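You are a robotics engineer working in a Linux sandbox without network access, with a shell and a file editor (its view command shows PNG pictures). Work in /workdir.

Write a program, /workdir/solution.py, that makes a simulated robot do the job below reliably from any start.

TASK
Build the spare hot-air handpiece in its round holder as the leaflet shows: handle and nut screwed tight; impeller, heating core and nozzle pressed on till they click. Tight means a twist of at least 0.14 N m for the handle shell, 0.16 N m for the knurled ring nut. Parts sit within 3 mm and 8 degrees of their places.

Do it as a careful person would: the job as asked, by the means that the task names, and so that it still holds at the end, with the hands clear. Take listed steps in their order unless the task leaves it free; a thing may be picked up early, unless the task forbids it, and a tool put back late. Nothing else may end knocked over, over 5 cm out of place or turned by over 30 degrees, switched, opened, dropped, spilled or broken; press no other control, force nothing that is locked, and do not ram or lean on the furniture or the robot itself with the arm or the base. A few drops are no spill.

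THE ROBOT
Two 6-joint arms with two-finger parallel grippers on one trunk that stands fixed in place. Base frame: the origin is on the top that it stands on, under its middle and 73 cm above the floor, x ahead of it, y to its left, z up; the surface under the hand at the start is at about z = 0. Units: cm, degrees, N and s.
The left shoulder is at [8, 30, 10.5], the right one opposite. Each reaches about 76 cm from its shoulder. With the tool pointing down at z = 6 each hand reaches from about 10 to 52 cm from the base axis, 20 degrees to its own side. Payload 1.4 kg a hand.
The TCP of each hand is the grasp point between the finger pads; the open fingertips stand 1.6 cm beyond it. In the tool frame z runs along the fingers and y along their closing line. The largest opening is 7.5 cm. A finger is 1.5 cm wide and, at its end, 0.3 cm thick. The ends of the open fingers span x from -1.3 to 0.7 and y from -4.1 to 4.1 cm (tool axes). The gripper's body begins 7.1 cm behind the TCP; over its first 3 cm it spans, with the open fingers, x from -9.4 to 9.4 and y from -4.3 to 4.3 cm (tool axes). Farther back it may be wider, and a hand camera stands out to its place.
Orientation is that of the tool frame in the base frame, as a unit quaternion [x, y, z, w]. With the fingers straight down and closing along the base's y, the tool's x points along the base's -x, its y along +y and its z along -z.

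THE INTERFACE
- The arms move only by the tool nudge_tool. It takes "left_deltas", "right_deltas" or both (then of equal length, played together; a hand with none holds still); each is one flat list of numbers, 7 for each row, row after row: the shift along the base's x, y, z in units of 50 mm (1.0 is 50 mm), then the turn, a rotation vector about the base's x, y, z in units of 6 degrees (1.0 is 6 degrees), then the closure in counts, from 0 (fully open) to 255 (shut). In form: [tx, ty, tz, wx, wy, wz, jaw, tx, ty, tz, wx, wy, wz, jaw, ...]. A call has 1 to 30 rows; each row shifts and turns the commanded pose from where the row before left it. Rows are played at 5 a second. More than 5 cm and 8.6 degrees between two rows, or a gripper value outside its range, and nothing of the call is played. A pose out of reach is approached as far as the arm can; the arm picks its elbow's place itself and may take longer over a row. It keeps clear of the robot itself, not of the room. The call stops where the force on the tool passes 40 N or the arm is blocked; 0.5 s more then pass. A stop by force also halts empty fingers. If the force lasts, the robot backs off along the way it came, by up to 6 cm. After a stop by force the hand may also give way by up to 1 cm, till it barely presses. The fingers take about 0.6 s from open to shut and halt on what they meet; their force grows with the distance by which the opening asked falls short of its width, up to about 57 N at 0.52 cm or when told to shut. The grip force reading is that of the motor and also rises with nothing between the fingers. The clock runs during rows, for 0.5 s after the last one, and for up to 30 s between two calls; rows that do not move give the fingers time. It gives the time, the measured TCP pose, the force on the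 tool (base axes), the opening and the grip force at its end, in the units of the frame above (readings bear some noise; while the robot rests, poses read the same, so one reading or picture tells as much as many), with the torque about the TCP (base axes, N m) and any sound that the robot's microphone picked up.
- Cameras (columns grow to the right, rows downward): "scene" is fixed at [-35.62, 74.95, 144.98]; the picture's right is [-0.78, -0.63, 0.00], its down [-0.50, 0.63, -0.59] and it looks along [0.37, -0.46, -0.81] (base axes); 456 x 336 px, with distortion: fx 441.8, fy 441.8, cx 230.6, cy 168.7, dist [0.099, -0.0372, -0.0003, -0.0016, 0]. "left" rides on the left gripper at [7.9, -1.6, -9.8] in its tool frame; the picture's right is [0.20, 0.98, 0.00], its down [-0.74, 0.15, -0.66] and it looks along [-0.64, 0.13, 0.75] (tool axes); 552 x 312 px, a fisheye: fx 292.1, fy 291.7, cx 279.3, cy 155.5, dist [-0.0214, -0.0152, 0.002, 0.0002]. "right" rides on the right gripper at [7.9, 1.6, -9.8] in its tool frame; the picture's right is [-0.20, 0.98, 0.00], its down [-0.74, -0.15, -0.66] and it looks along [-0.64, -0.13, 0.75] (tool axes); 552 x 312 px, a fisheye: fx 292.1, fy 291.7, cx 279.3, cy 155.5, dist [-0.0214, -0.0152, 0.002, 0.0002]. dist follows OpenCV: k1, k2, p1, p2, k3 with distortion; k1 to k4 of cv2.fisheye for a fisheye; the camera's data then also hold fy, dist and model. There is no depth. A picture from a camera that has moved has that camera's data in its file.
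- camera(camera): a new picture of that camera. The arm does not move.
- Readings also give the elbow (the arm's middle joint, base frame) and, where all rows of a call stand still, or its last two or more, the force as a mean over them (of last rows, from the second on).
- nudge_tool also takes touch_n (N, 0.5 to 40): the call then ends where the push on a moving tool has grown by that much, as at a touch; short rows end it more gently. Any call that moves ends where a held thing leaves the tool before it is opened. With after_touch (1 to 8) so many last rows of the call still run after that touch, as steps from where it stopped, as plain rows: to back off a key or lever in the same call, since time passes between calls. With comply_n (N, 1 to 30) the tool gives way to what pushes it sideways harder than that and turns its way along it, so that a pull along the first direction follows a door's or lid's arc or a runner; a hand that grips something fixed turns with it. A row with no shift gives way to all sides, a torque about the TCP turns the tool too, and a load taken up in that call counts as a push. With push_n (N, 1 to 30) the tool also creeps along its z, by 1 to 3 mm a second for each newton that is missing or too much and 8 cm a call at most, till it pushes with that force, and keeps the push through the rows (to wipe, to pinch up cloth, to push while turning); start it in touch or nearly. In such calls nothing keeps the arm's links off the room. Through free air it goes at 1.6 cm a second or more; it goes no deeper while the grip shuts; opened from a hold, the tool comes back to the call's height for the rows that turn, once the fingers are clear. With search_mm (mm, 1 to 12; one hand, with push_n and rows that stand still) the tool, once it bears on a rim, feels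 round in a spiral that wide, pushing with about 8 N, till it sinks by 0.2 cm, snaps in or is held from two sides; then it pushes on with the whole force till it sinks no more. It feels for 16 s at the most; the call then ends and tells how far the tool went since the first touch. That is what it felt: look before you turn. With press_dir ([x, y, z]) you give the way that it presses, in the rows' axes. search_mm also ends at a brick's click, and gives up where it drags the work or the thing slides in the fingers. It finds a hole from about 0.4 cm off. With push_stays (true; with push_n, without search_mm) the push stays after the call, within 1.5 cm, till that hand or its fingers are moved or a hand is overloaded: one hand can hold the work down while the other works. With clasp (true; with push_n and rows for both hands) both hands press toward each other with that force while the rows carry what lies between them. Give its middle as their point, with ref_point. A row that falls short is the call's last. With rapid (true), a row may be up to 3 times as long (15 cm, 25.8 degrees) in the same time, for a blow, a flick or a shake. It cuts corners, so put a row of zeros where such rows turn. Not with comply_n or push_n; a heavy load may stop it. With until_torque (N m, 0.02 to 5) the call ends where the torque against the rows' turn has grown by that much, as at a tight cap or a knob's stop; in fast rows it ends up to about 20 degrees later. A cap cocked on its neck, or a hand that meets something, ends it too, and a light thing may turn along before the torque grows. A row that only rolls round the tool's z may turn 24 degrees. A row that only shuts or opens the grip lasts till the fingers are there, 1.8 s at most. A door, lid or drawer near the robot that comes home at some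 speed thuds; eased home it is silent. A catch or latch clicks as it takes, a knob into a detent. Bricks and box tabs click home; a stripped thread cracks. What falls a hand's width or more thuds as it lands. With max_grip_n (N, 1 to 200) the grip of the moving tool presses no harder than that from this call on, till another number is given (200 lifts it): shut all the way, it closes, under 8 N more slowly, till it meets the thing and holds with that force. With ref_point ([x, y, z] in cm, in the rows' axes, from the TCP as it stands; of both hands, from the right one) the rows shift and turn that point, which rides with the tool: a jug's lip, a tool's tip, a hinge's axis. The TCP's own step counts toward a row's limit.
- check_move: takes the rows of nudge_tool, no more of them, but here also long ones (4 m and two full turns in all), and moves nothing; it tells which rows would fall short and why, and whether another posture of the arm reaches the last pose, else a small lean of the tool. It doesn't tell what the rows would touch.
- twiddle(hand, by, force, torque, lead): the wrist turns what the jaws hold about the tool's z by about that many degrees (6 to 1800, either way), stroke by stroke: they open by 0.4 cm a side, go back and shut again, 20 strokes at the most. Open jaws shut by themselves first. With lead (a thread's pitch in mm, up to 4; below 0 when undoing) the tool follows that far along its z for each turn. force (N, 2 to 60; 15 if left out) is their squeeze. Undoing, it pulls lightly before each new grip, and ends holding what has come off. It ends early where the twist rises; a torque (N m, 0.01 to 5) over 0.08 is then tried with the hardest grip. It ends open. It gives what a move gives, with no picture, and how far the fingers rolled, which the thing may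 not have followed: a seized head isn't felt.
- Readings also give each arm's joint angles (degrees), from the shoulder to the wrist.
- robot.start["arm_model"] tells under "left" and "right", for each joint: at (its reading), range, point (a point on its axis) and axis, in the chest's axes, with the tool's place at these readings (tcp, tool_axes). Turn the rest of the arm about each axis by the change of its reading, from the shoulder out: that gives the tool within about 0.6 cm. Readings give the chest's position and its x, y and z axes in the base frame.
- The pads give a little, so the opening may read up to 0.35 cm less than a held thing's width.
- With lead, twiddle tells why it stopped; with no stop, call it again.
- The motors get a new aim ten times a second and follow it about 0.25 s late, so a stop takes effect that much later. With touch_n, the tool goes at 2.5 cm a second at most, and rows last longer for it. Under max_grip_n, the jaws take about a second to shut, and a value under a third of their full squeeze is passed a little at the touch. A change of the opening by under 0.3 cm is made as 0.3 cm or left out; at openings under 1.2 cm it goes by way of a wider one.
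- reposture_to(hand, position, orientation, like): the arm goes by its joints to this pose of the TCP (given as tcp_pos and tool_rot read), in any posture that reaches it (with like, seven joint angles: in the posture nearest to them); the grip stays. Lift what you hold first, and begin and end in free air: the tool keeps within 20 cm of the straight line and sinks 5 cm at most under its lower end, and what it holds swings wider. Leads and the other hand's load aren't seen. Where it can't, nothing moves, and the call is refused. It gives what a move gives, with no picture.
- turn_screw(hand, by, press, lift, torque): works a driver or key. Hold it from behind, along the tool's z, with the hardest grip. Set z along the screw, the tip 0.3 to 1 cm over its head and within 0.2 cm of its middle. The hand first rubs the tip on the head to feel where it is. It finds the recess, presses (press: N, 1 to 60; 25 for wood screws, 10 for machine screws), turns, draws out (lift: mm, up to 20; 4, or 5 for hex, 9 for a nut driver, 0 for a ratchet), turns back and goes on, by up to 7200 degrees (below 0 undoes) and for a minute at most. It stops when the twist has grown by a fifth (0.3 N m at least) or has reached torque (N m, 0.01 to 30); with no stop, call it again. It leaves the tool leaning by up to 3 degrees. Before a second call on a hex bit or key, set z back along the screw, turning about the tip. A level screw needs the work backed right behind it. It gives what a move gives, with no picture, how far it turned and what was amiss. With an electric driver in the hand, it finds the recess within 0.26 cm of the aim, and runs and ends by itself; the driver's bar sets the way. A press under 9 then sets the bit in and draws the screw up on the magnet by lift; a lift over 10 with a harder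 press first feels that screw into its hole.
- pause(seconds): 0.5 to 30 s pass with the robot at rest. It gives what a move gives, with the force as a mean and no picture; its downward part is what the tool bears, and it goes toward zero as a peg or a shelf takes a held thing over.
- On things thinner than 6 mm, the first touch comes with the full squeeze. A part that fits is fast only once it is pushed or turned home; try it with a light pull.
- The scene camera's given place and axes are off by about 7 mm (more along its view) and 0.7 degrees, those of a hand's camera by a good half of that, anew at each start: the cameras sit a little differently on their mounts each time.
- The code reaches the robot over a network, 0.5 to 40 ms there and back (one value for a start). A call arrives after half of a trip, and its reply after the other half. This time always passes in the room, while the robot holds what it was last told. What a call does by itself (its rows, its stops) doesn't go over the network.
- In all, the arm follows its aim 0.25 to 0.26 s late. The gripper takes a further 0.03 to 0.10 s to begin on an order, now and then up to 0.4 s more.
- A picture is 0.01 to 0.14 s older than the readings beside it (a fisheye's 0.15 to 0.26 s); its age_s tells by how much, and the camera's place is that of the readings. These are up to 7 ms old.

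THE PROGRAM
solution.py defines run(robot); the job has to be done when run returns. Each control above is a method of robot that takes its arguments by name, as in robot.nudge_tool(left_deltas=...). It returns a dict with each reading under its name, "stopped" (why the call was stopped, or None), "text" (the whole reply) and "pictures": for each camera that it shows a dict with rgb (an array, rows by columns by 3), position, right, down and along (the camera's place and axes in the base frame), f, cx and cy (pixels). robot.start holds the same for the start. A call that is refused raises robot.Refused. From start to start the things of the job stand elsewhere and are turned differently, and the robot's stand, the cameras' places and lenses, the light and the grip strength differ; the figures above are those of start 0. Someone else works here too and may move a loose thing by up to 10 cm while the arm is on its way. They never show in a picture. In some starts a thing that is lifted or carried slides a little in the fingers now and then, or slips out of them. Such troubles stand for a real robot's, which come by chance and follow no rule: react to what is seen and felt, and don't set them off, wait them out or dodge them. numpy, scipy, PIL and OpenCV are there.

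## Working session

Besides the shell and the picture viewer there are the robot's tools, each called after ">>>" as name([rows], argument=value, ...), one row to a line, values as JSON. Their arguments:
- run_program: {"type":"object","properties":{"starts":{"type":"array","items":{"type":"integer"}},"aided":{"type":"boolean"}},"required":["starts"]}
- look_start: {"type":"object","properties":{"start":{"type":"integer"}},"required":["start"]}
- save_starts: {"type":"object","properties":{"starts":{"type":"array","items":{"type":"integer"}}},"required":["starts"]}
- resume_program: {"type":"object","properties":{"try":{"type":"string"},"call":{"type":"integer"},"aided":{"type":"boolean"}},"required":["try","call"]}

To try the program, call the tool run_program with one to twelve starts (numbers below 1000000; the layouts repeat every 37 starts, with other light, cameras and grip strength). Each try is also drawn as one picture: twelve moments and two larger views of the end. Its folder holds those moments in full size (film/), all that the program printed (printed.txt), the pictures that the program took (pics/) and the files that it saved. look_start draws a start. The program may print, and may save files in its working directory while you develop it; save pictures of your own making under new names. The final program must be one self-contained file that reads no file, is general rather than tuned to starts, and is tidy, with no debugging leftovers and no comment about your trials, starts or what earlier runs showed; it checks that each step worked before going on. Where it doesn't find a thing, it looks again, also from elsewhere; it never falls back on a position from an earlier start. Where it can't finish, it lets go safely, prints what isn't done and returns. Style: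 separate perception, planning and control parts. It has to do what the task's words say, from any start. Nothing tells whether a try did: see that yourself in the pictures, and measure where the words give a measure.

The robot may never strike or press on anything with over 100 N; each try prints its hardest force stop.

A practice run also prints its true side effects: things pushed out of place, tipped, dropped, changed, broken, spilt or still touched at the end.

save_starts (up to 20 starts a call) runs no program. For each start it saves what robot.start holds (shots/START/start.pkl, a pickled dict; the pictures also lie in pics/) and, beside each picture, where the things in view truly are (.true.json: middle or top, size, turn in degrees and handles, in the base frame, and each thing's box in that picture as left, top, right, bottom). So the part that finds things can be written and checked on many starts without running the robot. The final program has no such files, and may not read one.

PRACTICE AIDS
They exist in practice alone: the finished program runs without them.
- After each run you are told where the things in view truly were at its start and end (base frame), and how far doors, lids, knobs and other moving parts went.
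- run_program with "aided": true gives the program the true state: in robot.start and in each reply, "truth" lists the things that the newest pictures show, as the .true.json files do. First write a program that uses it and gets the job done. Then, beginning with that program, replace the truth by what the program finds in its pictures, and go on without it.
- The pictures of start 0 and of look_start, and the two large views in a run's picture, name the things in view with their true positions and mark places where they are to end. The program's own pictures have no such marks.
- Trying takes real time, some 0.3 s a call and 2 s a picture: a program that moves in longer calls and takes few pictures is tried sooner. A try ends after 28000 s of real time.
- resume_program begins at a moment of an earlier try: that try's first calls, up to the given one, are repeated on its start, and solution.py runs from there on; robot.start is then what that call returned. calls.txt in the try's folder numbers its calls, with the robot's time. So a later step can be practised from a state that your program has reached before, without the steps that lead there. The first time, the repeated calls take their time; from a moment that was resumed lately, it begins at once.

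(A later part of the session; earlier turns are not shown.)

```bash
cd /workdir; cat src/b_perception.py
```

```text
# ======================================================================================================================
# Perception: pictures, the fit of outlines to their edges, and the arms' calibration
# ======================================================================================================================

class Calibration:
    """How an arm's true pose follows from its readings.

    The values: six joint offsets, a shift and a tilt of the base, the camera's seat, and four joints' sag per cm of lever.
    """

    USUAL = np.r_[np.zeros(10), -0.9 * DEG, np.zeros(6), np.array([0.005, 0.01, 0.035, 0.07]) * DEG]
    SPREAD = np.r_[np.full(6, 2.5 * DEG), np.full(3, 1.0), np.full(2, 0.7 * DEG), np.full(3, 0.3), np.full(3, 0.3 * DEG),
                   np.array([0.01, 0.015, 0.015, 0.04]) * DEG]
    HAND_MASS = np.array([-3.0, 0, -10])

    def __init__(self, chain, side):
        self.chain, self.side, self.values = chain, side, self.USUAL.copy()

    @property
    def footing(self):
        tilt = turn(np.r_[self.values[9:11], 0])
        return make_pose(self.chain.base - tilt @ self.chain.base + self.values[6:9], tilt)

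    @property
    def mount(self):
        return nudged(CAMERA_MOUNT[self.side], self.values[11:17])

    def offsets(self, q):
        return self.values[:6] + np.r_[0, self.values[17:], 0] * self.chain.levers(q, self.HAND_MASS)

    def frames(self, q):
        return self.footing @ self.chain.frames(q + self.offsets(q))

    def tool(self, q):
        return self.frames(q)[..., 6, :, :]

    def solve(self, pose):
        """The joint readings at which the tool truly has this pose."""
        q = self.chain.solve(inverse(self.footing) @ pose)
        return q - self.offsets(q - self.offsets(q))

    def jacobian(self, q, point):
        """The twist about a point that rides with the camera, for a change of each of the values."""
        frames = self.frames(q)
        axes = np.vstack([Chain.axes_of(frames), np.eye(3)[:2]])
        pivots = np.vstack([frames[:6, :3, 3], frames[[0, 0], :3, 3]])
        jacobian = np.zeros((6, len(self.values)))
        jacobian[:, [0, 1, 2, 3, 4, 5, 9, 10]] = np.vstack([np.cross(axes, point - pivots).T, axes.T])
        jacobian[:3, 6:9] = np.eye(3)
        jacobian[:3, 11:14] = jacobian[3:, 14:17] = frames[6, :3, :3]
        jacobian[:, 17:] = jacobian[:, 1:5] * self.chain.levers(q, self.HAND_MASS)[1:5]
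        return jacobian


class Body:
    """A thing with its estimated pose, the pose it is expected in, and how far off that may be."""

    def __init__(self, name, pose):
        self.name, self.shape, self.pose = name, SHAPES[name], pose
        self.expect(0.1, 0.1 * DEG)

    @property
    def axis(self):
        return self.pose[:3, 2]

    @property
    def foot(self):
        return self.pose[:3, 3]

    @property
    def middle(self):
        return self.at(self.shape.height / 2)

    @property
    def bounds(self):
        extent = self.shape.span * np.sqrt(np.maximum(1 - self.axis ** 2, 0)) + self.shape.height / 2 * np.abs(self.axis)
        return self.middle - extent, self.middle + extent

    def at(self, height):
        return self.foot + self.axis * height

    def expect(self, shift, tilt, spin=1e-3, axes=np.eye(3), pivot=None, parent=None):
        """Sets the prior: spreads of the pivot's shift and of the tilt along these axes, and of the spin.

        With a parent (another body, or the picture of the hand that holds it) the expected pose rides with that.
        """
        self.parent, self.expected = parent, self.pose if parent is None else inverse(parent.pose) @ self.pose
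        lever = np.zeros(3) if pivot is None else pivot - self.foot
        rows = np.zeros((7, 6))
        rows[:3] = np.hstack([axes.T, np.cross(lever, axes.T)]) / np.reshape(shift, (-1, 1))
        rows[3:6, 3:] = axes.T @ (np.eye(3) - np.outer(self.axis, self.axis)) / np.reshape(tilt, (-1, 1))
        rows[6, 3:] = self.axis / spin
        self.stiffness = rows.T @ rows
        return self

    def add_prior(self, normal):
        terms, expected = [(self, np.eye(6))], self.expected
        if self.parent is not None:
            expected, carried = self.parent.pose @ expected, np.eye(6)
            carried[:3, 3:] = np.cross(self.foot - self.parent.pose[:3, 3], np.eye(3))
            terms.append((self.parent, -carried))
        normal.add(terms, twist_between(self.pose, expected), self.stiffness)

    def distance(self, points):
        return self.shape.distance(to_local(self.pose, points))


class Picture:
    """A hand camera's picture, with the arm's readings at that moment, and the other arm's (calibration, joints, opening)."""

    PLAY = np.r_[np.full(3, 0.05), np.full(3, 0.12 * DEG)]

    def __init__(self, data, calibration, gap, slack, other_arm):
        self.calibration, self.gap, self.other_arm = calibration, gap, other_arm
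        self.rgb = data["rgb"]
        self.smooth = cv2.GaussianBlur(self.rgb.astype(np.float32), (0, 0), 0.6)
        self.focal, self.centre = np.array([data["f"], data["fy"]]), np.array([data["cx"], data["cy"]])
        self.lens = np.r_[np.array(data["dist"])[::-1], 1]
        axes = Rotation.from_matrix(np.array([data["right"], data["down"], data["along"]]).T).as_matrix()
        self.q = calibration.chain.solve(make_pose(data["position"], axes) @ inverse(CAMERA_MOUNT[calibration.side])) + slack
        self.play = np.zeros(6)
        self.refresh()

    def refresh(self):
        self.pose = nudged(self.calibration.tool(self.q) @ self.calibration.mount, self.play)
        self.tool = self.pose @ inverse(self.calibration.mount)
        self.eye = self.pose[:3, 3]

    def edges(self):
        return edge_field(self.smooth, 1.2)

    def project(self, points, camera=None):
        p = to_local(self.pose if camera is None else camera, points)
        off_axis = np.hypot(p[..., 0], p[..., 1]) + 1e-9
        angle = np.minimum(np.arctan2(off_axis, p[..., 2]), 1.4)
        return p[..., :2] * (angle * np.polyval(self.lens, angle * angle) / off_axis)[..., None] * self.focal + self.centre

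    def rays(self, pixels):
        p = (pixels - self.centre) / self.focal
        bent = np.linalg.norm(p, axis=-1, keepdims=True) + 1e-9
        angle = bent
        for _ in range(6):
            angle = bent / np.polyval(self.lens, angle * angle)
        return np.concatenate([p / bent * np.sin(angle), np.cos(angle)], -1) @ self.pose[:3, :3].T

    def on_level(self, pixels, height):
        """Where the rays through these pixels meet a level plane."""
        rays = self.rays(pixels)
        return self.eye + rays * (height - self.eye[2]) / np.minimum(rays[..., 2:], -1e-3)

    def contains(self, pixels, border=3):
        size = np.array(self.rgb.shape[1::-1])
        inside = ((pixels > border) & (pixels < size - 1 - border)).all(-1)
        return inside & (np.linalg.norm(pixels - self.centre, axis=-1) < 1.0 * self.focal[0])

    def hidden_by_arms(self, points):
        calibration, q, gap = self.other_arm
        frames = calibration.frames(q)
        links = np.vstack([link_spheres(frames), link_spheres(self.calibration.frames(self.q))]) - self.eye
        along = np.clip(unit(points - self.eye) @ links.T, 0, np.linalg.norm(points - self.eye, axis=1, keepdims=True) - 3)
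        hidden = ((links ** 2).sum(1) - 2 * along * (unit(points - self.eye) @ links.T) + along ** 2 < 3.0 ** 2).any(1)
        hidden |= hand_hides(frames[6], gap, self.eye, points, 0.15, calibration.side)
        return hidden | hand_hides(self.tool, self.gap, self.eye, points, 0.08)

    def clear(self):
        """Per pixel, 1 where the picture shows the room and 0 where it shows the robot or the lens's rim."""
        pixels = np.dstack(np.meshgrid(*[np.arange(1.5, size, 4) for size in self.rgb.shape[1::-1]]))
        hidden = self.hidden_by_arms(self.eye + 45 * self.rays(pixels.reshape(-1, 2))).reshape(pixels.shape[:2])
        clear = cv2.erode((self.contains(pixels, 2) & ~hidden).astype(np.float32), np.ones((2, 2)))
        return cv2.resize(clear, self.rgb.shape[1::-1])

    def sample(self, pixels, image=None):
        grid = np.atleast_3d(pixels if pixels.ndim == 3 else pixels[None]).astype(np.float32)
        values = cv2.remap(self.smooth if image is None else image, grid, None, cv2.INTER_LINEAR,
                           borderMode=cv2.BORDER_REPLICATE)
        return values if pixels.ndim == 3 else values[0]

    def edge_profile(self, pixels, normals, reach):
        """Steps along the normals and the contrast across them there; contrast along them counts against it."""
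        steps = np.arange(-reach - 0.5, reach + 0.75, 0.5)
        along = normals[:, ::-1] * (-1, 1)
        left, middle, right = (self.sample((pixels + k * along)[:, None] + steps[:, None] * normals[:, None])
                               for k in (-1, 0, 1))
        mean = (left + middle + right) / 3
        across = np.linalg.norm(mean[:, 2:] - mean[:, :-2], axis=2)
        lengthwise = np.linalg.norm(left - right, axis=2)[:, 1:-1] / 2
        scale = np.sqrt(mean[:, 1:-1].mean(2) + 25) / 2.2
        return steps[1:-1], across, np.maximum(across - lengthwise, 0) / scale

    def match(self, pixels, normals, width):
        """For each outline point, the distance to the likeliest edge along its normal, and that edge's worth (0 to 1)."""
        steps, across, contrast = self.edge_profile(pixels, normals, max(np.ceil(2 * width), 2))
        peak = (across[:, 1:-1] >= across[:, :-2]) & (across[:, 1:-1] > across[:, 2:])
        score = peak * (contrast / (contrast + 1.5))[:, 1:-1] * np.exp(-0.5 * (steps[1:-1] / width) ** 2)
        i, k = np.arange(len(pixels)), score.argmax(1) + 1
        a, b, c = across[i, k - 1], across[i, k], across[i, k + 1]
        distance = steps[k] + 0.5 * np.clip(0.5 * (a - c) / np.minimum(a - 2 * b + c, -1e-6), -0.5, 0.5)
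        return distance, (score.max(1) > 0.01) * contrast[i, k] ** 2 / (contrast[i, k] ** 2 + 1)


def hand_hides(tool, gap, eye, points, margin, whole_side=None):
    """Whether a hand stands between the eye and the points; with a side, its wrist and camera count too."""
    pieces = [(hull, tool @ frame, grow) for frame in finger_frames(gap)
              for hull, grow in ((FINGER_TIP, margin), (FINGER_ROOT, margin + 0.08))] + [(HAND_BODY, tool, margin + 0.2)]
    if whole_side:
        pieces += [(hull, tool, margin) for hull in (HAND_WRIST, CAMERA_STALK, CAMERA_HEAD[whole_side])]
    hidden = np.zeros(len(points), bool)
    for hull, pose, grow in pieces:
        hidden |= hull.hides(to_local(pose, eye), to_local(pose, points), grow)
    return hidden


class Outline:
    """The points of a body's outline that a picture should show."""

    def __init__(self, picture, body, others=()):
        self.picture, self.body = picture, body
        distance = np.linalg.norm(body.middle - picture.eye)
        reach = body.shape.reach / distance
        self.points = self.tangents = np.zeros((0, 3))
        self.count = self.possible = 0
        if not picture.contains(picture.project(body.middle), -reach * 330) and reach < 0.3:
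            if angle_between(body.middle - picture.eye, picture.pose[:3, 2]) > 1.0 + reach:
                return
        local, tangents = body.shape.outline(to_local(body.pose, picture.eye), max(0.2, distance / 75))
        points = to_world(body.pose, local)
        seen = picture.contains(picture.project(points))
        seen[seen] = ~picture.hidden_by_arms(points[seen])
        for other in others:
            span = reach + other.shape.reach / np.linalg.norm(other.middle - picture.eye)
            if other is not body and seen.any() and angle_between(other.middle - picture.eye, body.middle - picture.eye) < span:
                seen[seen] = ~other.shape.hides(to_local(other.pose, picture.eye), to_local(other.pose, points[seen]))
        self.points, self.tangents, self.count, self.possible = local[seen], tangents[seen], seen.sum(), len(seen)

    def place(self, pose=None):
        """The points in the base frame, their pixels, and the outline's normals in the picture."""
        pose = self.body.pose if pose is None else pose
        points = to_world(pose, self.points)
        pixels = self.picture.project(points)
        along = unit(self.picture.project(to_world(pose, self.points + 0.01 * self.tangents)) - pixels)
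        return points, pixels, along[..., ::-1] * (-1, 1)

    def fit(self, poses=None, shifts=0.0):
        """How well the outline lies on edges, summed over its points, for many poses or many shifts in the picture."""
        _, pixels, normals = self.place(poses)
        return (self.picture.sample(pixels + shifts, self.picture.edges) * double_angle(normals)).sum((1, 2))

    def support(self):
        """The share of the outline that lies on edges."""
        distance, worth = self.picture.match(*self.place()[1:], 1.0)
        return float(np.mean(worth * np.exp(-(distance / 1.2) ** 2)))


def outlines_of(pictures, bodies, others=()):
    found = (Outline(picture, body, list(bodies) + list(others)) for picture in pictures for body in bodies)
    return [outline for outline in found if outline.count >= 8]


def slopes(picture, points, pixels, normals, camera=None):
    """How far each outline point moves along its normal (pixels) for a shift of one cm along each axis."""
    return np.stack([((picture.project(points + 1e-3 * e, camera) - pixels) * normals).sum(1) for e in np.eye(3)], 1) * 1e3


def finger_outline(gap, eye):
    """Points and tangents, in tool axes, on the edges of the fingers that stand out against the background."""
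    points, tangents = [], []
    for frame in finger_frames(gap):
        inward = -to_local(frame, eye)[1]
        kinds = ["outer"] + ["far"] * bool(inward > 0.6) + ["near"] * bool(inward < -0.3)
        for a, b in (np.array(edge) for kind in kinds for edge in FINGER_EDGES[kind]):
            share = np.linspace(0.1, 0.85, int(np.linalg.norm(b - a) * 3) + 1)[:, None]
            points.append(to_world(frame, a + share * (b - a)))
            tangents.append(np.tile(frame[:3, :3] @ unit(b - a), (len(share), 1)))
    return np.vstack(points), np.vstack(tangents)


class Normal:
    """The normal equations of one least-squares step, over blocks of unknowns that belong to objects."""

    def __init__(self, blocks):
        self.slots, size = {}, 0
        for owner, length in blocks:
            self.slots[id(owner)], size = np.arange(size, size + length), size + length
        self.matrix, self.vector = np.zeros((size, size)), np.zeros(size)

    def add(self, terms, residual, weight, doubt=None):
        """Adds equations; doubt is how the residuals may all be off together, by one unknown of unit spread."""
        terms = [(self.slots[id(owner)], jacobian) for owner, jacobian in terms if id(owner) in self.slots]
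        if terms:
            slots, jacobian = np.concatenate([t[0] for t in terms]), np.hstack([t[1] for t in terms])
            weighted = jacobian.T @ weight if weight.ndim == 2 else jacobian.T * weight
            if doubt is not None:
                weighted = weighted - np.outer(weighted @ doubt, weight * doubt) / (1 + weight @ doubt ** 2)
            self.matrix[np.ix_(slots, slots)] += weighted @ jacobian
            self.vector[slots] += weighted @ residual

    def solve(self):
        step = np.linalg.solve(self.matrix, self.vector)
        return lambda owner: step[self.slots[id(owner)]]

    def covariance(self, owner):
        slots = self.slots[id(owner)]
        return np.linalg.inv(self.matrix)[np.ix_(slots, slots)]


def edge_weight(distance, worth, width):
    """The weight of an edge point; neighbours along an outline share much of their error."""
    return worth / (1 + (distance / (0.6 * width)) ** 2) / (0.7 * width) ** 2


SIZE_DOUBT = 0.015


def adjust(pictures, free, fixed=(), widths=(3, 2, 1.5, 1, 1), calibrate=False, play=1.0, others=()):
    """Moves the free bodies, the cameras within their play and, if asked, the calibrations until outlines lie on edges."""
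    calibrations = list({id(p.calibration): p.calibration for p in pictures}.values()) if calibrate else []
    bodies, normal, outlines = list(free) + list(fixed), None, []
    for n, width in enumerate(widths):
        if n % 2 == 0:
            outlines = outlines_of(pictures, bodies, others)
        normal = Normal([(c, len(c.values)) for c in calibrations] + [(x, 6) for x in list(free) + list(pictures) * (play > 0)])
        for outline in outlines:
            picture, body = outline.picture, outline.body
            points, pixels, normals = outline.place()
            distance, worth = picture.match(pixels, normals, width)
            slope = slopes(picture, points, pixels, normals)
            by_camera = -np.hstack([slope, np.cross(points - picture.eye, slope)])
            terms = [(body, np.hstack([slope, np.cross(points - body.foot, slope)])), (picture, by_camera)]
            if calibrate:
                terms.append((picture.calibration, by_camera @ picture.calibration.jacobian(picture.q, picture.eye)))
            normal.add(terms, distance, edge_weight(distance, worth, width), SIZE_DOUBT * slope @ (body.middle - picture.eye))
        for picture in pictures if calibrate else ():
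            add_finger_edges(normal, picture, min(width, 2), 3 / len(pictures))
        apply_step(normal, pictures, free, calibrations, play)
    return normal


def register(picture, bodies, others=(), reach=7):
    """Turns the camera, by up to so many pixels, to where the bodies' outlines lie best on edges."""
    shifts = box_corners(*[np.arange(-reach, reach + 0.5, 0.7)] * 2, [0])[:, :2]
    outlines = outlines_of([picture], bodies, others)
    if outlines:
        fit = sum(outline.fit(shifts=shifts[:, None]) for outline in outlines) / sum(outline.count for outline in outlines)
        across, down = shifts[(fit - 0.06 * (shifts ** 2).sum(1) / reach ** 2).argmax()] / picture.focal
        picture.play = picture.play + np.r_[0, 0, 0, picture.pose[:3, :3] @ (down, -across, 0)]
        picture.refresh()


def best_pose(pictures, body, poses, penalty=0.0, others=()):
    """Moves the body to the one of these poses in which its outline lies best on edges."""
    outlines = outlines_of(pictures, [body], others)
    if outlines:
        fit = np.mean([outline.fit(poses) / outline.count for outline in outlines], 0)
        body.pose = poses[(fit - penalty).argmax()]


def find_in_hand(pictures, part, tool, others):
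    """Finds a held part where it may have slid or turned between the pads."""
    for reach, stride in ((1.2, 0.2), (0.2, 0.05)):
        pivot = part.at(to_local(part.pose, to_world(tool, 0.8 * EZ))[0, 2])
        lever = np.linalg.norm(pivot - part.middle) + part.shape.reach
        along, across, swung = box_corners(*[np.arange(-r, r + stride / 2, stride)
                                             for r in (reach, min(reach, 0.6), stride * round(reach * lever / stride / 3))]).T
        moves = make_pose(pivot + along[:, None] * part.axis + across[:, None] * np.cross(tool[:3, 1], part.axis),
                          turn(swung[:, None] / lever * tool[:3, 1])) @ make_pose(-pivot)
        best_pose(pictures, part, moves @ part.pose, 0.05 * np.sqrt(along ** 2 + across ** 2 + (swung / 2) ** 2), others)


def add_finger_edges(normal, picture, width, share):
    mount = picture.calibration.mount
    points, tangents = finger_outline(picture.gap, mount[:3, 3])
    pixels = picture.project(points, mount)
    normals = unit(picture.project(points + 0.01 * tangents, mount) - pixels)[:, ::-1] * (-1, 1)
    distance, worth = picture.match(pixels, normals, width)
    slope = slopes(picture, points, pixels, normals, mount)
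    jacobian = np.zeros((len(points), len(picture.calibration.values)))
    jacobian[:, 11:17] = -np.hstack([slope, np.cross(points - mount[:3, 3], slope)])
    normal.add([(picture.calibration, jacobian)], distance, share * edge_weight(distance, worth, width))


def apply_step(normal, pictures, free, calibrations, play):
    """Adds the priors to the normal equations, solves them and moves everything by the result."""
    for calibration in calibrations:
        normal.add([(calibration, np.eye(len(calibration.values)))], calibration.USUAL - calibration.values,
                   calibration.SPREAD ** -2.0)
    for picture in pictures if play else ():
        normal.add([(picture, np.eye(6))], -picture.play, (play * Picture.PLAY) ** -2.0)
    for body in free:
        body.add_prior(normal)
    step = normal.solve()
    for calibration in calibrations:
        calibration.values = calibration.values + step(calibration)
    for picture in pictures:
        picture.play = picture.play + (step(picture) if play else 0)
        picture.refresh()
    for body in free:
        body.pose = nudged(body.pose, step(body))


def find_camera_seat(pictures):
    """A first value for the camera's seat on the hand: where the fingers' edges lie in all of these pictures."""
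    calibration = pictures[0].calibration
    field = np.mean([edge_field(picture.smooth, 1.5) for picture in pictures], 0)
    nominal = CAMERA_MOUNT[calibration.side]
    points, tangents = finger_outline(pictures[0].gap, nominal[:3, 3])
    best = np.zeros(3)
    for span in (0.9, 0.15):
        shifts = best + box_corners(*[np.linspace(-span, span, 19)] * 3)
        pixels = pictures[0].project(points - shifts[:, None], nominal)
        along = unit(pictures[0].project(points - shifts[:, None] + 0.01 * tangents, nominal) - pixels)
        best = shifts[(pictures[0].sample(pixels, field) * double_angle(along[..., ::-1] * (-1, 1))).sum((1, 2)).argmax()]
    calibration.values[11:14] = best
    for picture in pictures:
        picture.refresh()


def double_angle(normals):
    return np.stack([normals[..., 0] ** 2 - normals[..., 1] ** 2, 2 * normals[..., 0] * normals[..., 1]], -1)


def edge_field(image, blur):
    """Per pixel, the direction across the local edge as a doubled angle, with a length of 0 (flat) to 1 (a clear edge)."""
    gx, gy = cv2.Sobel(image, -1, 1, 0) / 8, cv2.Sobel(image, -1, 0, 1) / 8
    xx, xy, yy = (gx * gx).sum(2), (gx * gy).sum(2), (gy * gy).sum(2)
    field = np.dstack([xx - yy, 2 * xy]) / (xx + yy + 0.25 * (image.mean(2) + 25))[..., None]
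    return cv2.GaussianBlur(field, (0, 0), blur) if blur else field
```

```bash
cd /workdir; cat src/c_search.py
```

```text
def features_of(picture):
    """Distinctive spots, spread over the whole picture: their pixels and their descriptions."""
    grey = cv2.cvtColor((255 * (picture.rgb / 255) ** 0.6).astype(np.uint8), cv2.COLOR_RGB2GRAY)
    spots, codes = cv2.SIFT_create(contrastThreshold=0.003, edgeThreshold=7).detectAndCompute(grey, None)
    pixels, strength = np.array([spot.pt for spot in spots]), np.array([spot.response * spot.size for spot in spots])
    cell = (pixels // 40) @ (1, 100)
    keep = (((cell[:, None] == cell) & (strength[:, None] < strength)).sum(1) < 10) & (picture.sample(pixels, picture.clear) > 0.9)
    return pixels[keep], np.sqrt(codes[keep] / codes[keep].sum(1, keepdims=True))


def crossings(eyes, rays):
    """For pairs of rays: where they come nearest, their miss there as an angle, and how well they fix that point."""
    normal, base = np.cross(rays[..., 0, :], rays[..., 1, :]), eyes[..., 1, :] - eyes[..., 0, :]
    sine = np.linalg.norm(normal, axis=-1) + 1e-6
    depths = (np.cross(base[..., None, :], rays[..., ::-1, :]) * normal[..., None, :]).sum(-1) / sine[..., None] ** 2
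    miss = (base * normal).sum(-1) / sine / np.maximum(depths.mean(-1), 10)
    return (eyes + depths[..., None] * rays).mean(-2), miss, sine * ((depths > 12) & (depths < 65)).all(-1)


def tie_rays(pictures):
    """Spots that two pictures share: the numbers of both pictures, and both rays in the cameras' axes."""
    features, numbers, rays = [features_of(picture) for picture in pictures], [], []
    for pair in itertools.combinations(range(len(pictures)), 2):
        likeness = features[pair[0]][1] @ features[pair[1]][1].T
        best, (second, first) = likeness.argmax(1), np.partition(likeness, -2, axis=1)[:, -2:].T
        sure = np.flatnonzero((likeness.argmax(0)[best] == np.arange(len(best))) & (1 - first < 0.55 * (1 - second)))
        rays.append(np.stack([pictures[n].rays(features[n][0][spots]) @ pictures[n].pose[:3, :3]
                              for n, spots in zip(pair, (sure, best[sure]))], 1))
        numbers += [pair] * len(sure)
    return np.array(numbers), np.vstack(rays)


def calibrate_roughly(pictures):
    """A first calibration of both arms: rays to the same spot have to meet, and most of the low spots lie on the bench."""
    calibrations = list(dict.fromkeys(picture.calibration for picture in pictures))
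    for calibration in calibrations:
        find_camera_seat([picture for picture in pictures if picture.calibration is calibration])
    numbers, rays = tie_rays(pictures)
    usual, spread = np.tile(Calibration.USUAL[:11], 2), np.tile(Calibration.SPREAD[:11], 2)

    def meet(deviations, chosen=slice(None)):
        for calibration, values in zip(calibrations, np.split(usual + deviations * spread, 2)):
            calibration.values[:11] = values
        for picture in pictures:
            picture.refresh()
        cameras = np.array([picture.pose for picture in pictures])[numbers[chosen]]
        return crossings(cameras[..., :3, 3], (cameras[..., :3, :3] @ rays[chosen, ..., None])[..., 0])

    def residuals(deviations, chosen, on_bench, width):
        points, miss, sine = meet(deviations, chosen)
        return np.r_[np.arctan(miss / width), on_bench * np.arctan(points[:, 2] / (40 * width)), 2 * deviations]

    deviations = np.zeros(len(usual))
    for width in np.array([5, 2, 1, 0.5, 0.3]) * DEG:
        points, miss, sine = meet(deviations)
        chosen = (np.abs(miss) < 3 * width) & (sine > 0.2) & (points[:, 2] > -1 - 200 * width)
        on_bench = sine * (np.abs(points[:, 2]) < 0.4 + 70 * width) * (width < 1.5 * DEG)
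        deviations = least_squares(residuals, deviations, max_nfev=6, args=(chosen, on_bench[chosen], width)).x
    meet(deviations)


class Chart:
    """A piece of the bench in level layers, each with the level edges (as doubled angles) that the pictures agree on."""

    CELL, LAYER, LAYERS = 0.2, 0.4, 34

    def __init__(self, pictures, low, high):
        self.low, size = np.array(low, float), np.ceil(np.subtract(high, low) / self.CELL).astype(int)
        layers = np.zeros((self.LAYERS, size[1], size[0], 3), np.float32)
        for picture in pictures:
            height, below = picture.eye[2], picture.eye[:2]
            flat, pitch = self.laid_flat(picture)
            for layer, level in zip(layers, np.arange(0, height - 8, self.LAYER)):
                stretch = height / (height - level) / pitch
                offset = (self.low - below) * stretch + (len(flat) - 1) / 2
                layer += cv2.warpAffine(flat, np.c_[np.eye(2) * stretch * self.CELL, offset], tuple(size),
                                        flags=cv2.INTER_LINEAR | cv2.WARP_INVERSE_MAP)
        self.layers = [[layer[..., i] / (layer[..., 2] + 0.25) for i in (0, 1)] for layer in layers]

    @staticmethod
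    def laid_flat(picture, reach=1.5, count=75, zoom=8):
        """The picture's edges as if it showed the bench alone, times a weight, and that weight; and the size of a pixel."""
        height = picture.eye[2]
        ticks = (np.arange(count) - (count - 1) / 2) * 2 * reach / count
        offsets = np.dstack(np.meshgrid(ticks, ticks) + (-np.ones((count, count)),))
        pixels = cv2.resize(picture.project(picture.eye + offsets * height), None, fx=zoom, fy=zoom)
        nearness = cv2.resize(np.minimum(30 / height / np.linalg.norm(offsets, axis=2), 1.2) ** 3, None, fx=zoom, fy=zoom)
        weight = (picture.sample(pixels, picture.clear) * nearness)[..., None].astype(np.float32)
        return np.dstack([edge_field(picture.sample(pixels), 1.0) * weight, weight]), 2 * reach * height / count / zoom

    def response(self, points, tangents):
        """For each place on the chart, how well edges through these points lie on its edges when they are moved there."""
        total = np.zeros_like(self.layers[0][0])
        rows, columns = total.shape
        cells = np.round(points / (self.CELL, self.CELL, self.LAYER)).astype(int)
        for (dx, dy, level), angle in zip(cells, -double_angle(unit(tangents[:, :2])).astype(np.float32) / len(points)):
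            target = total[max(-dy, 0):max(rows - dy, 0), max(-dx, 0):max(columns - dx, 0)][:rows - abs(dy), :columns - abs(dx)]
            for layer, share in zip(self.layers[min(max(level, 0), self.LAYERS - 1)], angle):
                target += layer[max(dy, 0):, max(dx, 0):][:target.shape[0], :target.shape[1]] * share
        return total

    def peaks(self, poses, points, tangents, count):
        """The best places for edges (in a thing's own frame) in any of these poses: the responses and the moved poses."""
        responses = np.array([self.response(to_world(pose, points), tangents @ pose[:3, :3].T) for pose in poses])
        best = responses.max(0)
        rows, columns = np.nonzero((best >= cv2.dilate(best, np.ones((9, 9)))) & (best > 0.03))
        order = np.argsort(-best[rows, columns])[:count]
        rows, columns = rows[order], columns[order]
        places = np.c_[np.c_[columns, rows] * self.CELL + self.low, 0 * rows]
        return best[rows, columns], make_pose(places) @ poses[responses[:, rows, columns].argmax(0)]


@functools.lru_cache(None)
def template_of(name, tilt):
    """A part at rest in all headings that differ, and points and tangents on the level edges that show from above."""
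    shape, pose = SHAPES[name], resting(name, tilt)
    eyes = to_local(pose, 30 * EZ + 12 * heading(np.arange(5) * 0.4 * np.pi))
    points, tangents = (np.vstack(column) for column in zip(*[shape.outline(eye, 0.3) for eye in eyes]))
    level = np.flatnonzero(np.abs(tangents @ pose[2, :3]) < 0.5)
    level = level[(np.arange(90 if name == "holder" else 48) * 0.618034 % 1 * len(level)).astype(int)]
    headings = np.arange(0, 360, 10 if shape.height < 9 else 6) if np.sin(tilt) > 0.1 else range(0, 90, 5) if name == "holder" else [0]
    return make_pose(rotation=about(2, np.array(headings) * DEG)) @ pose, points[level], tangents[level]


def colours_at(pictures, points):
    """For sets of points, their colour in the pictures: log brightness, and the logs of red and blue against green."""
    total, weights = 0, 1e-6
    for picture in pictures:
        pixels = picture.project(points)
        weight = picture.sample(pixels, picture.clear) * np.linalg.norm(points - picture.eye, axis=2).clip(25) ** -3 * 3e4
        total = total + (np.log(picture.sample(pixels) + 8) * weight[..., None]).sum(1)
        weights = weights + weight.sum(1, keepdims=True)
    return total / weights @ np.array([[1 / 3, 1, 0], [1 / 3, -1, -1], [1 / 3, 0, 1]])


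COLOURS = {"holder": (5.0, 0.03, -0.02), "drum": (3.5, 0.1, -0.1), "motor": (4.75, 0.11, -0.16), "damper": (4.5, 0.23, -1.15),
           "impeller": (5.0, 0.04, -0.08), "handle": (3.85, 0.05, -0.05), "sleeve": (4.0, -0.37, 0.39),
           "trim": (4.25, 0.88, -0.21), "core": (5.15, 0.06, -0.12), "mica": (4.05, 0.29, -0.51),
           "barrel": (4.35, 0.15, -0.25), "insulator": (4.5, 0.32, -0.49), "nut": (3.85, 0.07, -0.11),
           "guard": (4.4, 0.11, -0.17), "nozzle": (4.2, 0.27, -0.73), "stub": (4.3, 0.6, -0.55), "paper": (5.15, 0.04, -0.06)}


def off_colour(pictures, name, points):
    """A penalty for each set of points: nothing where the pictures show the thing's colour, up to 1 where they do not."""
    colour = np.array(COLOURS[name])
    squares = (((colours_at(pictures, points) - colour) / ((0.3, 0.12, 0.12) + 0.15 * np.abs(colour) * (0, 1, 1))) ** 2).sum(1)
    return squares / (squares + 16)


def rests_of(name):
    """The tilts at which a part can rest on the bench, each with a penalty if it only comes to lie so by a fall."""
    if name == "holder":
        return [(0, 0)]
    rests = [(0, 0), (lying_tilt(name), 0 if name in ("handle", "core", "nozzle") else 0.12)]
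    return rests + [(np.pi, 0.12)] * (name in ("drum", "motor", "impeller", "barrel", "nut"))


def on_bench(body, shift=1.0):
    """Lets a body move as far as its rest on the bench allows."""
    spin = 5 * DEG if body.shape.block is not None else 1e-3
    if abs(body.axis[2]) > 0.9:
        return body.expect([shift, shift, 0.015], 0.1 * DEG, spin)
    return body.expect([shift, shift, 0.1], np.array([2, 2, 10]) * DEG, spin, pivot=body.middle)


def proposals(pictures, chart, name, rests, count):
    """The likeliest poses of a part on a chart, by edges and colour: (worth, penalty of that rest, pose), best first."""
    found = []
    for tilt, penalty in rests:
        responses, poses = chart.peaks(*template_of(name, tilt), 60 if tilt == 0 else 150)
        if len(poses):
            worths = responses - penalty - off_colour(pictures, name, to_world(poses, SHAPES[name].bulk[::2]))
            found += [(worth, penalty, pose) for worth, pose in zip(worths, poses)]
    return sorted(found, key=lambda proposal: -proposal[0])[:count]


def turned_right(pictures, body):
    """Gives the holder and the drum their headings: the slot is on the worker's side, and the stub is orange."""
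    if body.name == "holder":
        body.pose = min(body.pose @ SPINS[::6], key=lambda pose: pose[0, 0])
    elif body.name == "drum":
        poses = body.pose @ make_pose(rotation=about(2, np.arange(0, 360, 4) * DEG))
        stub = box_corners(np.linspace(3, 4.1, 5), (-0.2, 0.2), STUB_HEIGHT + np.array([-0.2, 0.2]))
        body.pose = poses[off_colour(pictures, "stub", to_world(poses, stub)).argmin()]
    return body


def best_views(pictures, body, count):
    """The pictures that show most of a body, from nearest."""
    points = to_world(body.pose, body.shape.bulk)
    worths = np.array([picture.sample(picture.project(points), picture.clear).mean() ** 2
                       / max(np.linalg.norm(body.middle - picture.eye), 20) for picture in pictures])
    return [pictures[i] for i in np.argsort(-worths)[:count] if worths[i] > 0.002]


def evidence(pictures, body, others=()):
    """How well the pictures bear a body out, by its outline and its colour: about 0.7 if it is there, under 0.3 if not."""
    outlines = outlines_of(pictures, [body], others)
    shares = [outline.count / outline.possible for outline in outlines]
    if sum(shares) < 0.3:
        return np.nan
    colour = off_colour(pictures, body.name, to_world(body.pose, body.shape.bulk)[None])[0]
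    return np.average([outline.support() for outline in outlines], weights=shares) - 0.7 * colour


def overlap(a, b):
    return (a.distance(to_world(b.pose, b.shape.bulk * (0.7, 0.7, 1))) < 0.15).mean() > 0.1 or np.linalg.norm(a.middle - b.middle) < 1.5


def find_parts(pictures, names, known, low, high):
    """Searches a piece of the bench for these parts, beside the known bodies. Gives those found, by name."""
    chart, candidates = Chart(pictures, low, high), []
    for name in names:
        for _, penalty, pose in proposals(pictures, chart, name, rests_of(name), 4):
            body = on_bench(turned_right(pictures, Body(name, pose)))
            views = best_views(pictures, body, 6)
            adjust(views, [body], widths=(3, 2, 1.5, 1), play=0, others=known)
            candidates.append((np.nan_to_num(evidence(views, body, known)) - penalty, body))
    found = {}
    for worth, body in sorted(candidates, key=lambda candidate: -candidate[0]):
        body.worth = worth
        if worth > 0.3 and body.name not in found and not any(overlap(other, body) for other in [*known, *found.values()]):
            found[body.name] = on_bench(body)
    find_parts.candidates = candidates
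    return found


def calibrate_on_landmarks(pictures, low, high):
    """Refines a rough calibration on the upright parts that are plainest to see."""
    chart, landmarks = Chart(pictures, low, high), []
    for name in SHAPES:
        landmarks += [on_bench(turned_right(pictures, Body(name, pose)))
                      for worth, _, pose in proposals(pictures, chart, name, [(0, 0)], 1) if worth > 0.3]
    adjust(pictures, landmarks, widths=(5, 4, 3, 2, 1.5, 1), calibrate=True, play=1.5)
    return landmarks


def find_leaflets(pictures):
    """The leaflets on their stands along the back of the bench: where a sheet's width of paper begins."""
    xs, ys, ticks = np.arange(26, 68, 0.5), np.arange(-95, 80, 0.5), np.arange(-25, 25.1, 0.5)
    paper = off_colour(pictures, "paper", box_corners(xs, ys, [0])[:, None]).reshape(len(xs), len(ys)) < 0.35
    headings, responses = np.arange(-15, 15.1, 1.5) * DEG, []
    for rotation in about(2, headings):
        depth, side, _ = (box_corners(ticks, ticks, [0]) @ rotation).T.reshape(3, len(ticks), -1)
        sheet = (depth > 0) & (depth < 2.5) & (np.abs(side) < LEAFLET_HALF[1])
        round_it = (depth > -2) & (depth < 2.5) & (np.abs(side) < LEAFLET_HALF[1] + 3) & ~sheet
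        responses.append(cv2.filter2D(paper * 1.0, -1, sheet / sheet.sum() - round_it / round_it.sum()))
    best, leaflets = np.max(responses, 0), []
    while best.max() > 0.35:
        i, j = np.unravel_index(best.argmax(), best.shape)
        rotation = about(2, headings[np.array(responses)[:, i, j].argmax()]) @ about(1, LEAFLET_LEAN)
        leaflets.append(Block(make_pose((xs[i], ys[j], 0), rotation) @ make_pose(LEAFLET_HALF * (1, 0, 1)), LEAFLET_HALF))
        best[:, np.abs(ys - ys[j]) < 38] = 0
    return leaflets


def find_trays(chart):
    """The scrap tray, if it is on the chart: the one thing of the neighbour's that stands among the parts."""
    corners = box_corners((-1, 1), (-1, 1), [2])[[0, 1, 3, 2]] * TRAY_HALF
    sides, share = np.roll(corners, -1, 0) - corners, np.linspace(0.15, 0.85, 12)[:, None, None]
    responses, poses = chart.peaks(make_pose(rotation=about(2, np.arange(0, 180, 5) * DEG)), np.vstack(corners + share * sides),
                                   np.tile(sides, (len(share), 1)), 1)
    print(responses)
    return [Block(shifted(pose, TRAY_HALF * EZ), TRAY_HALF + 0.2) for pose in poses[responses > 0.4]]
```

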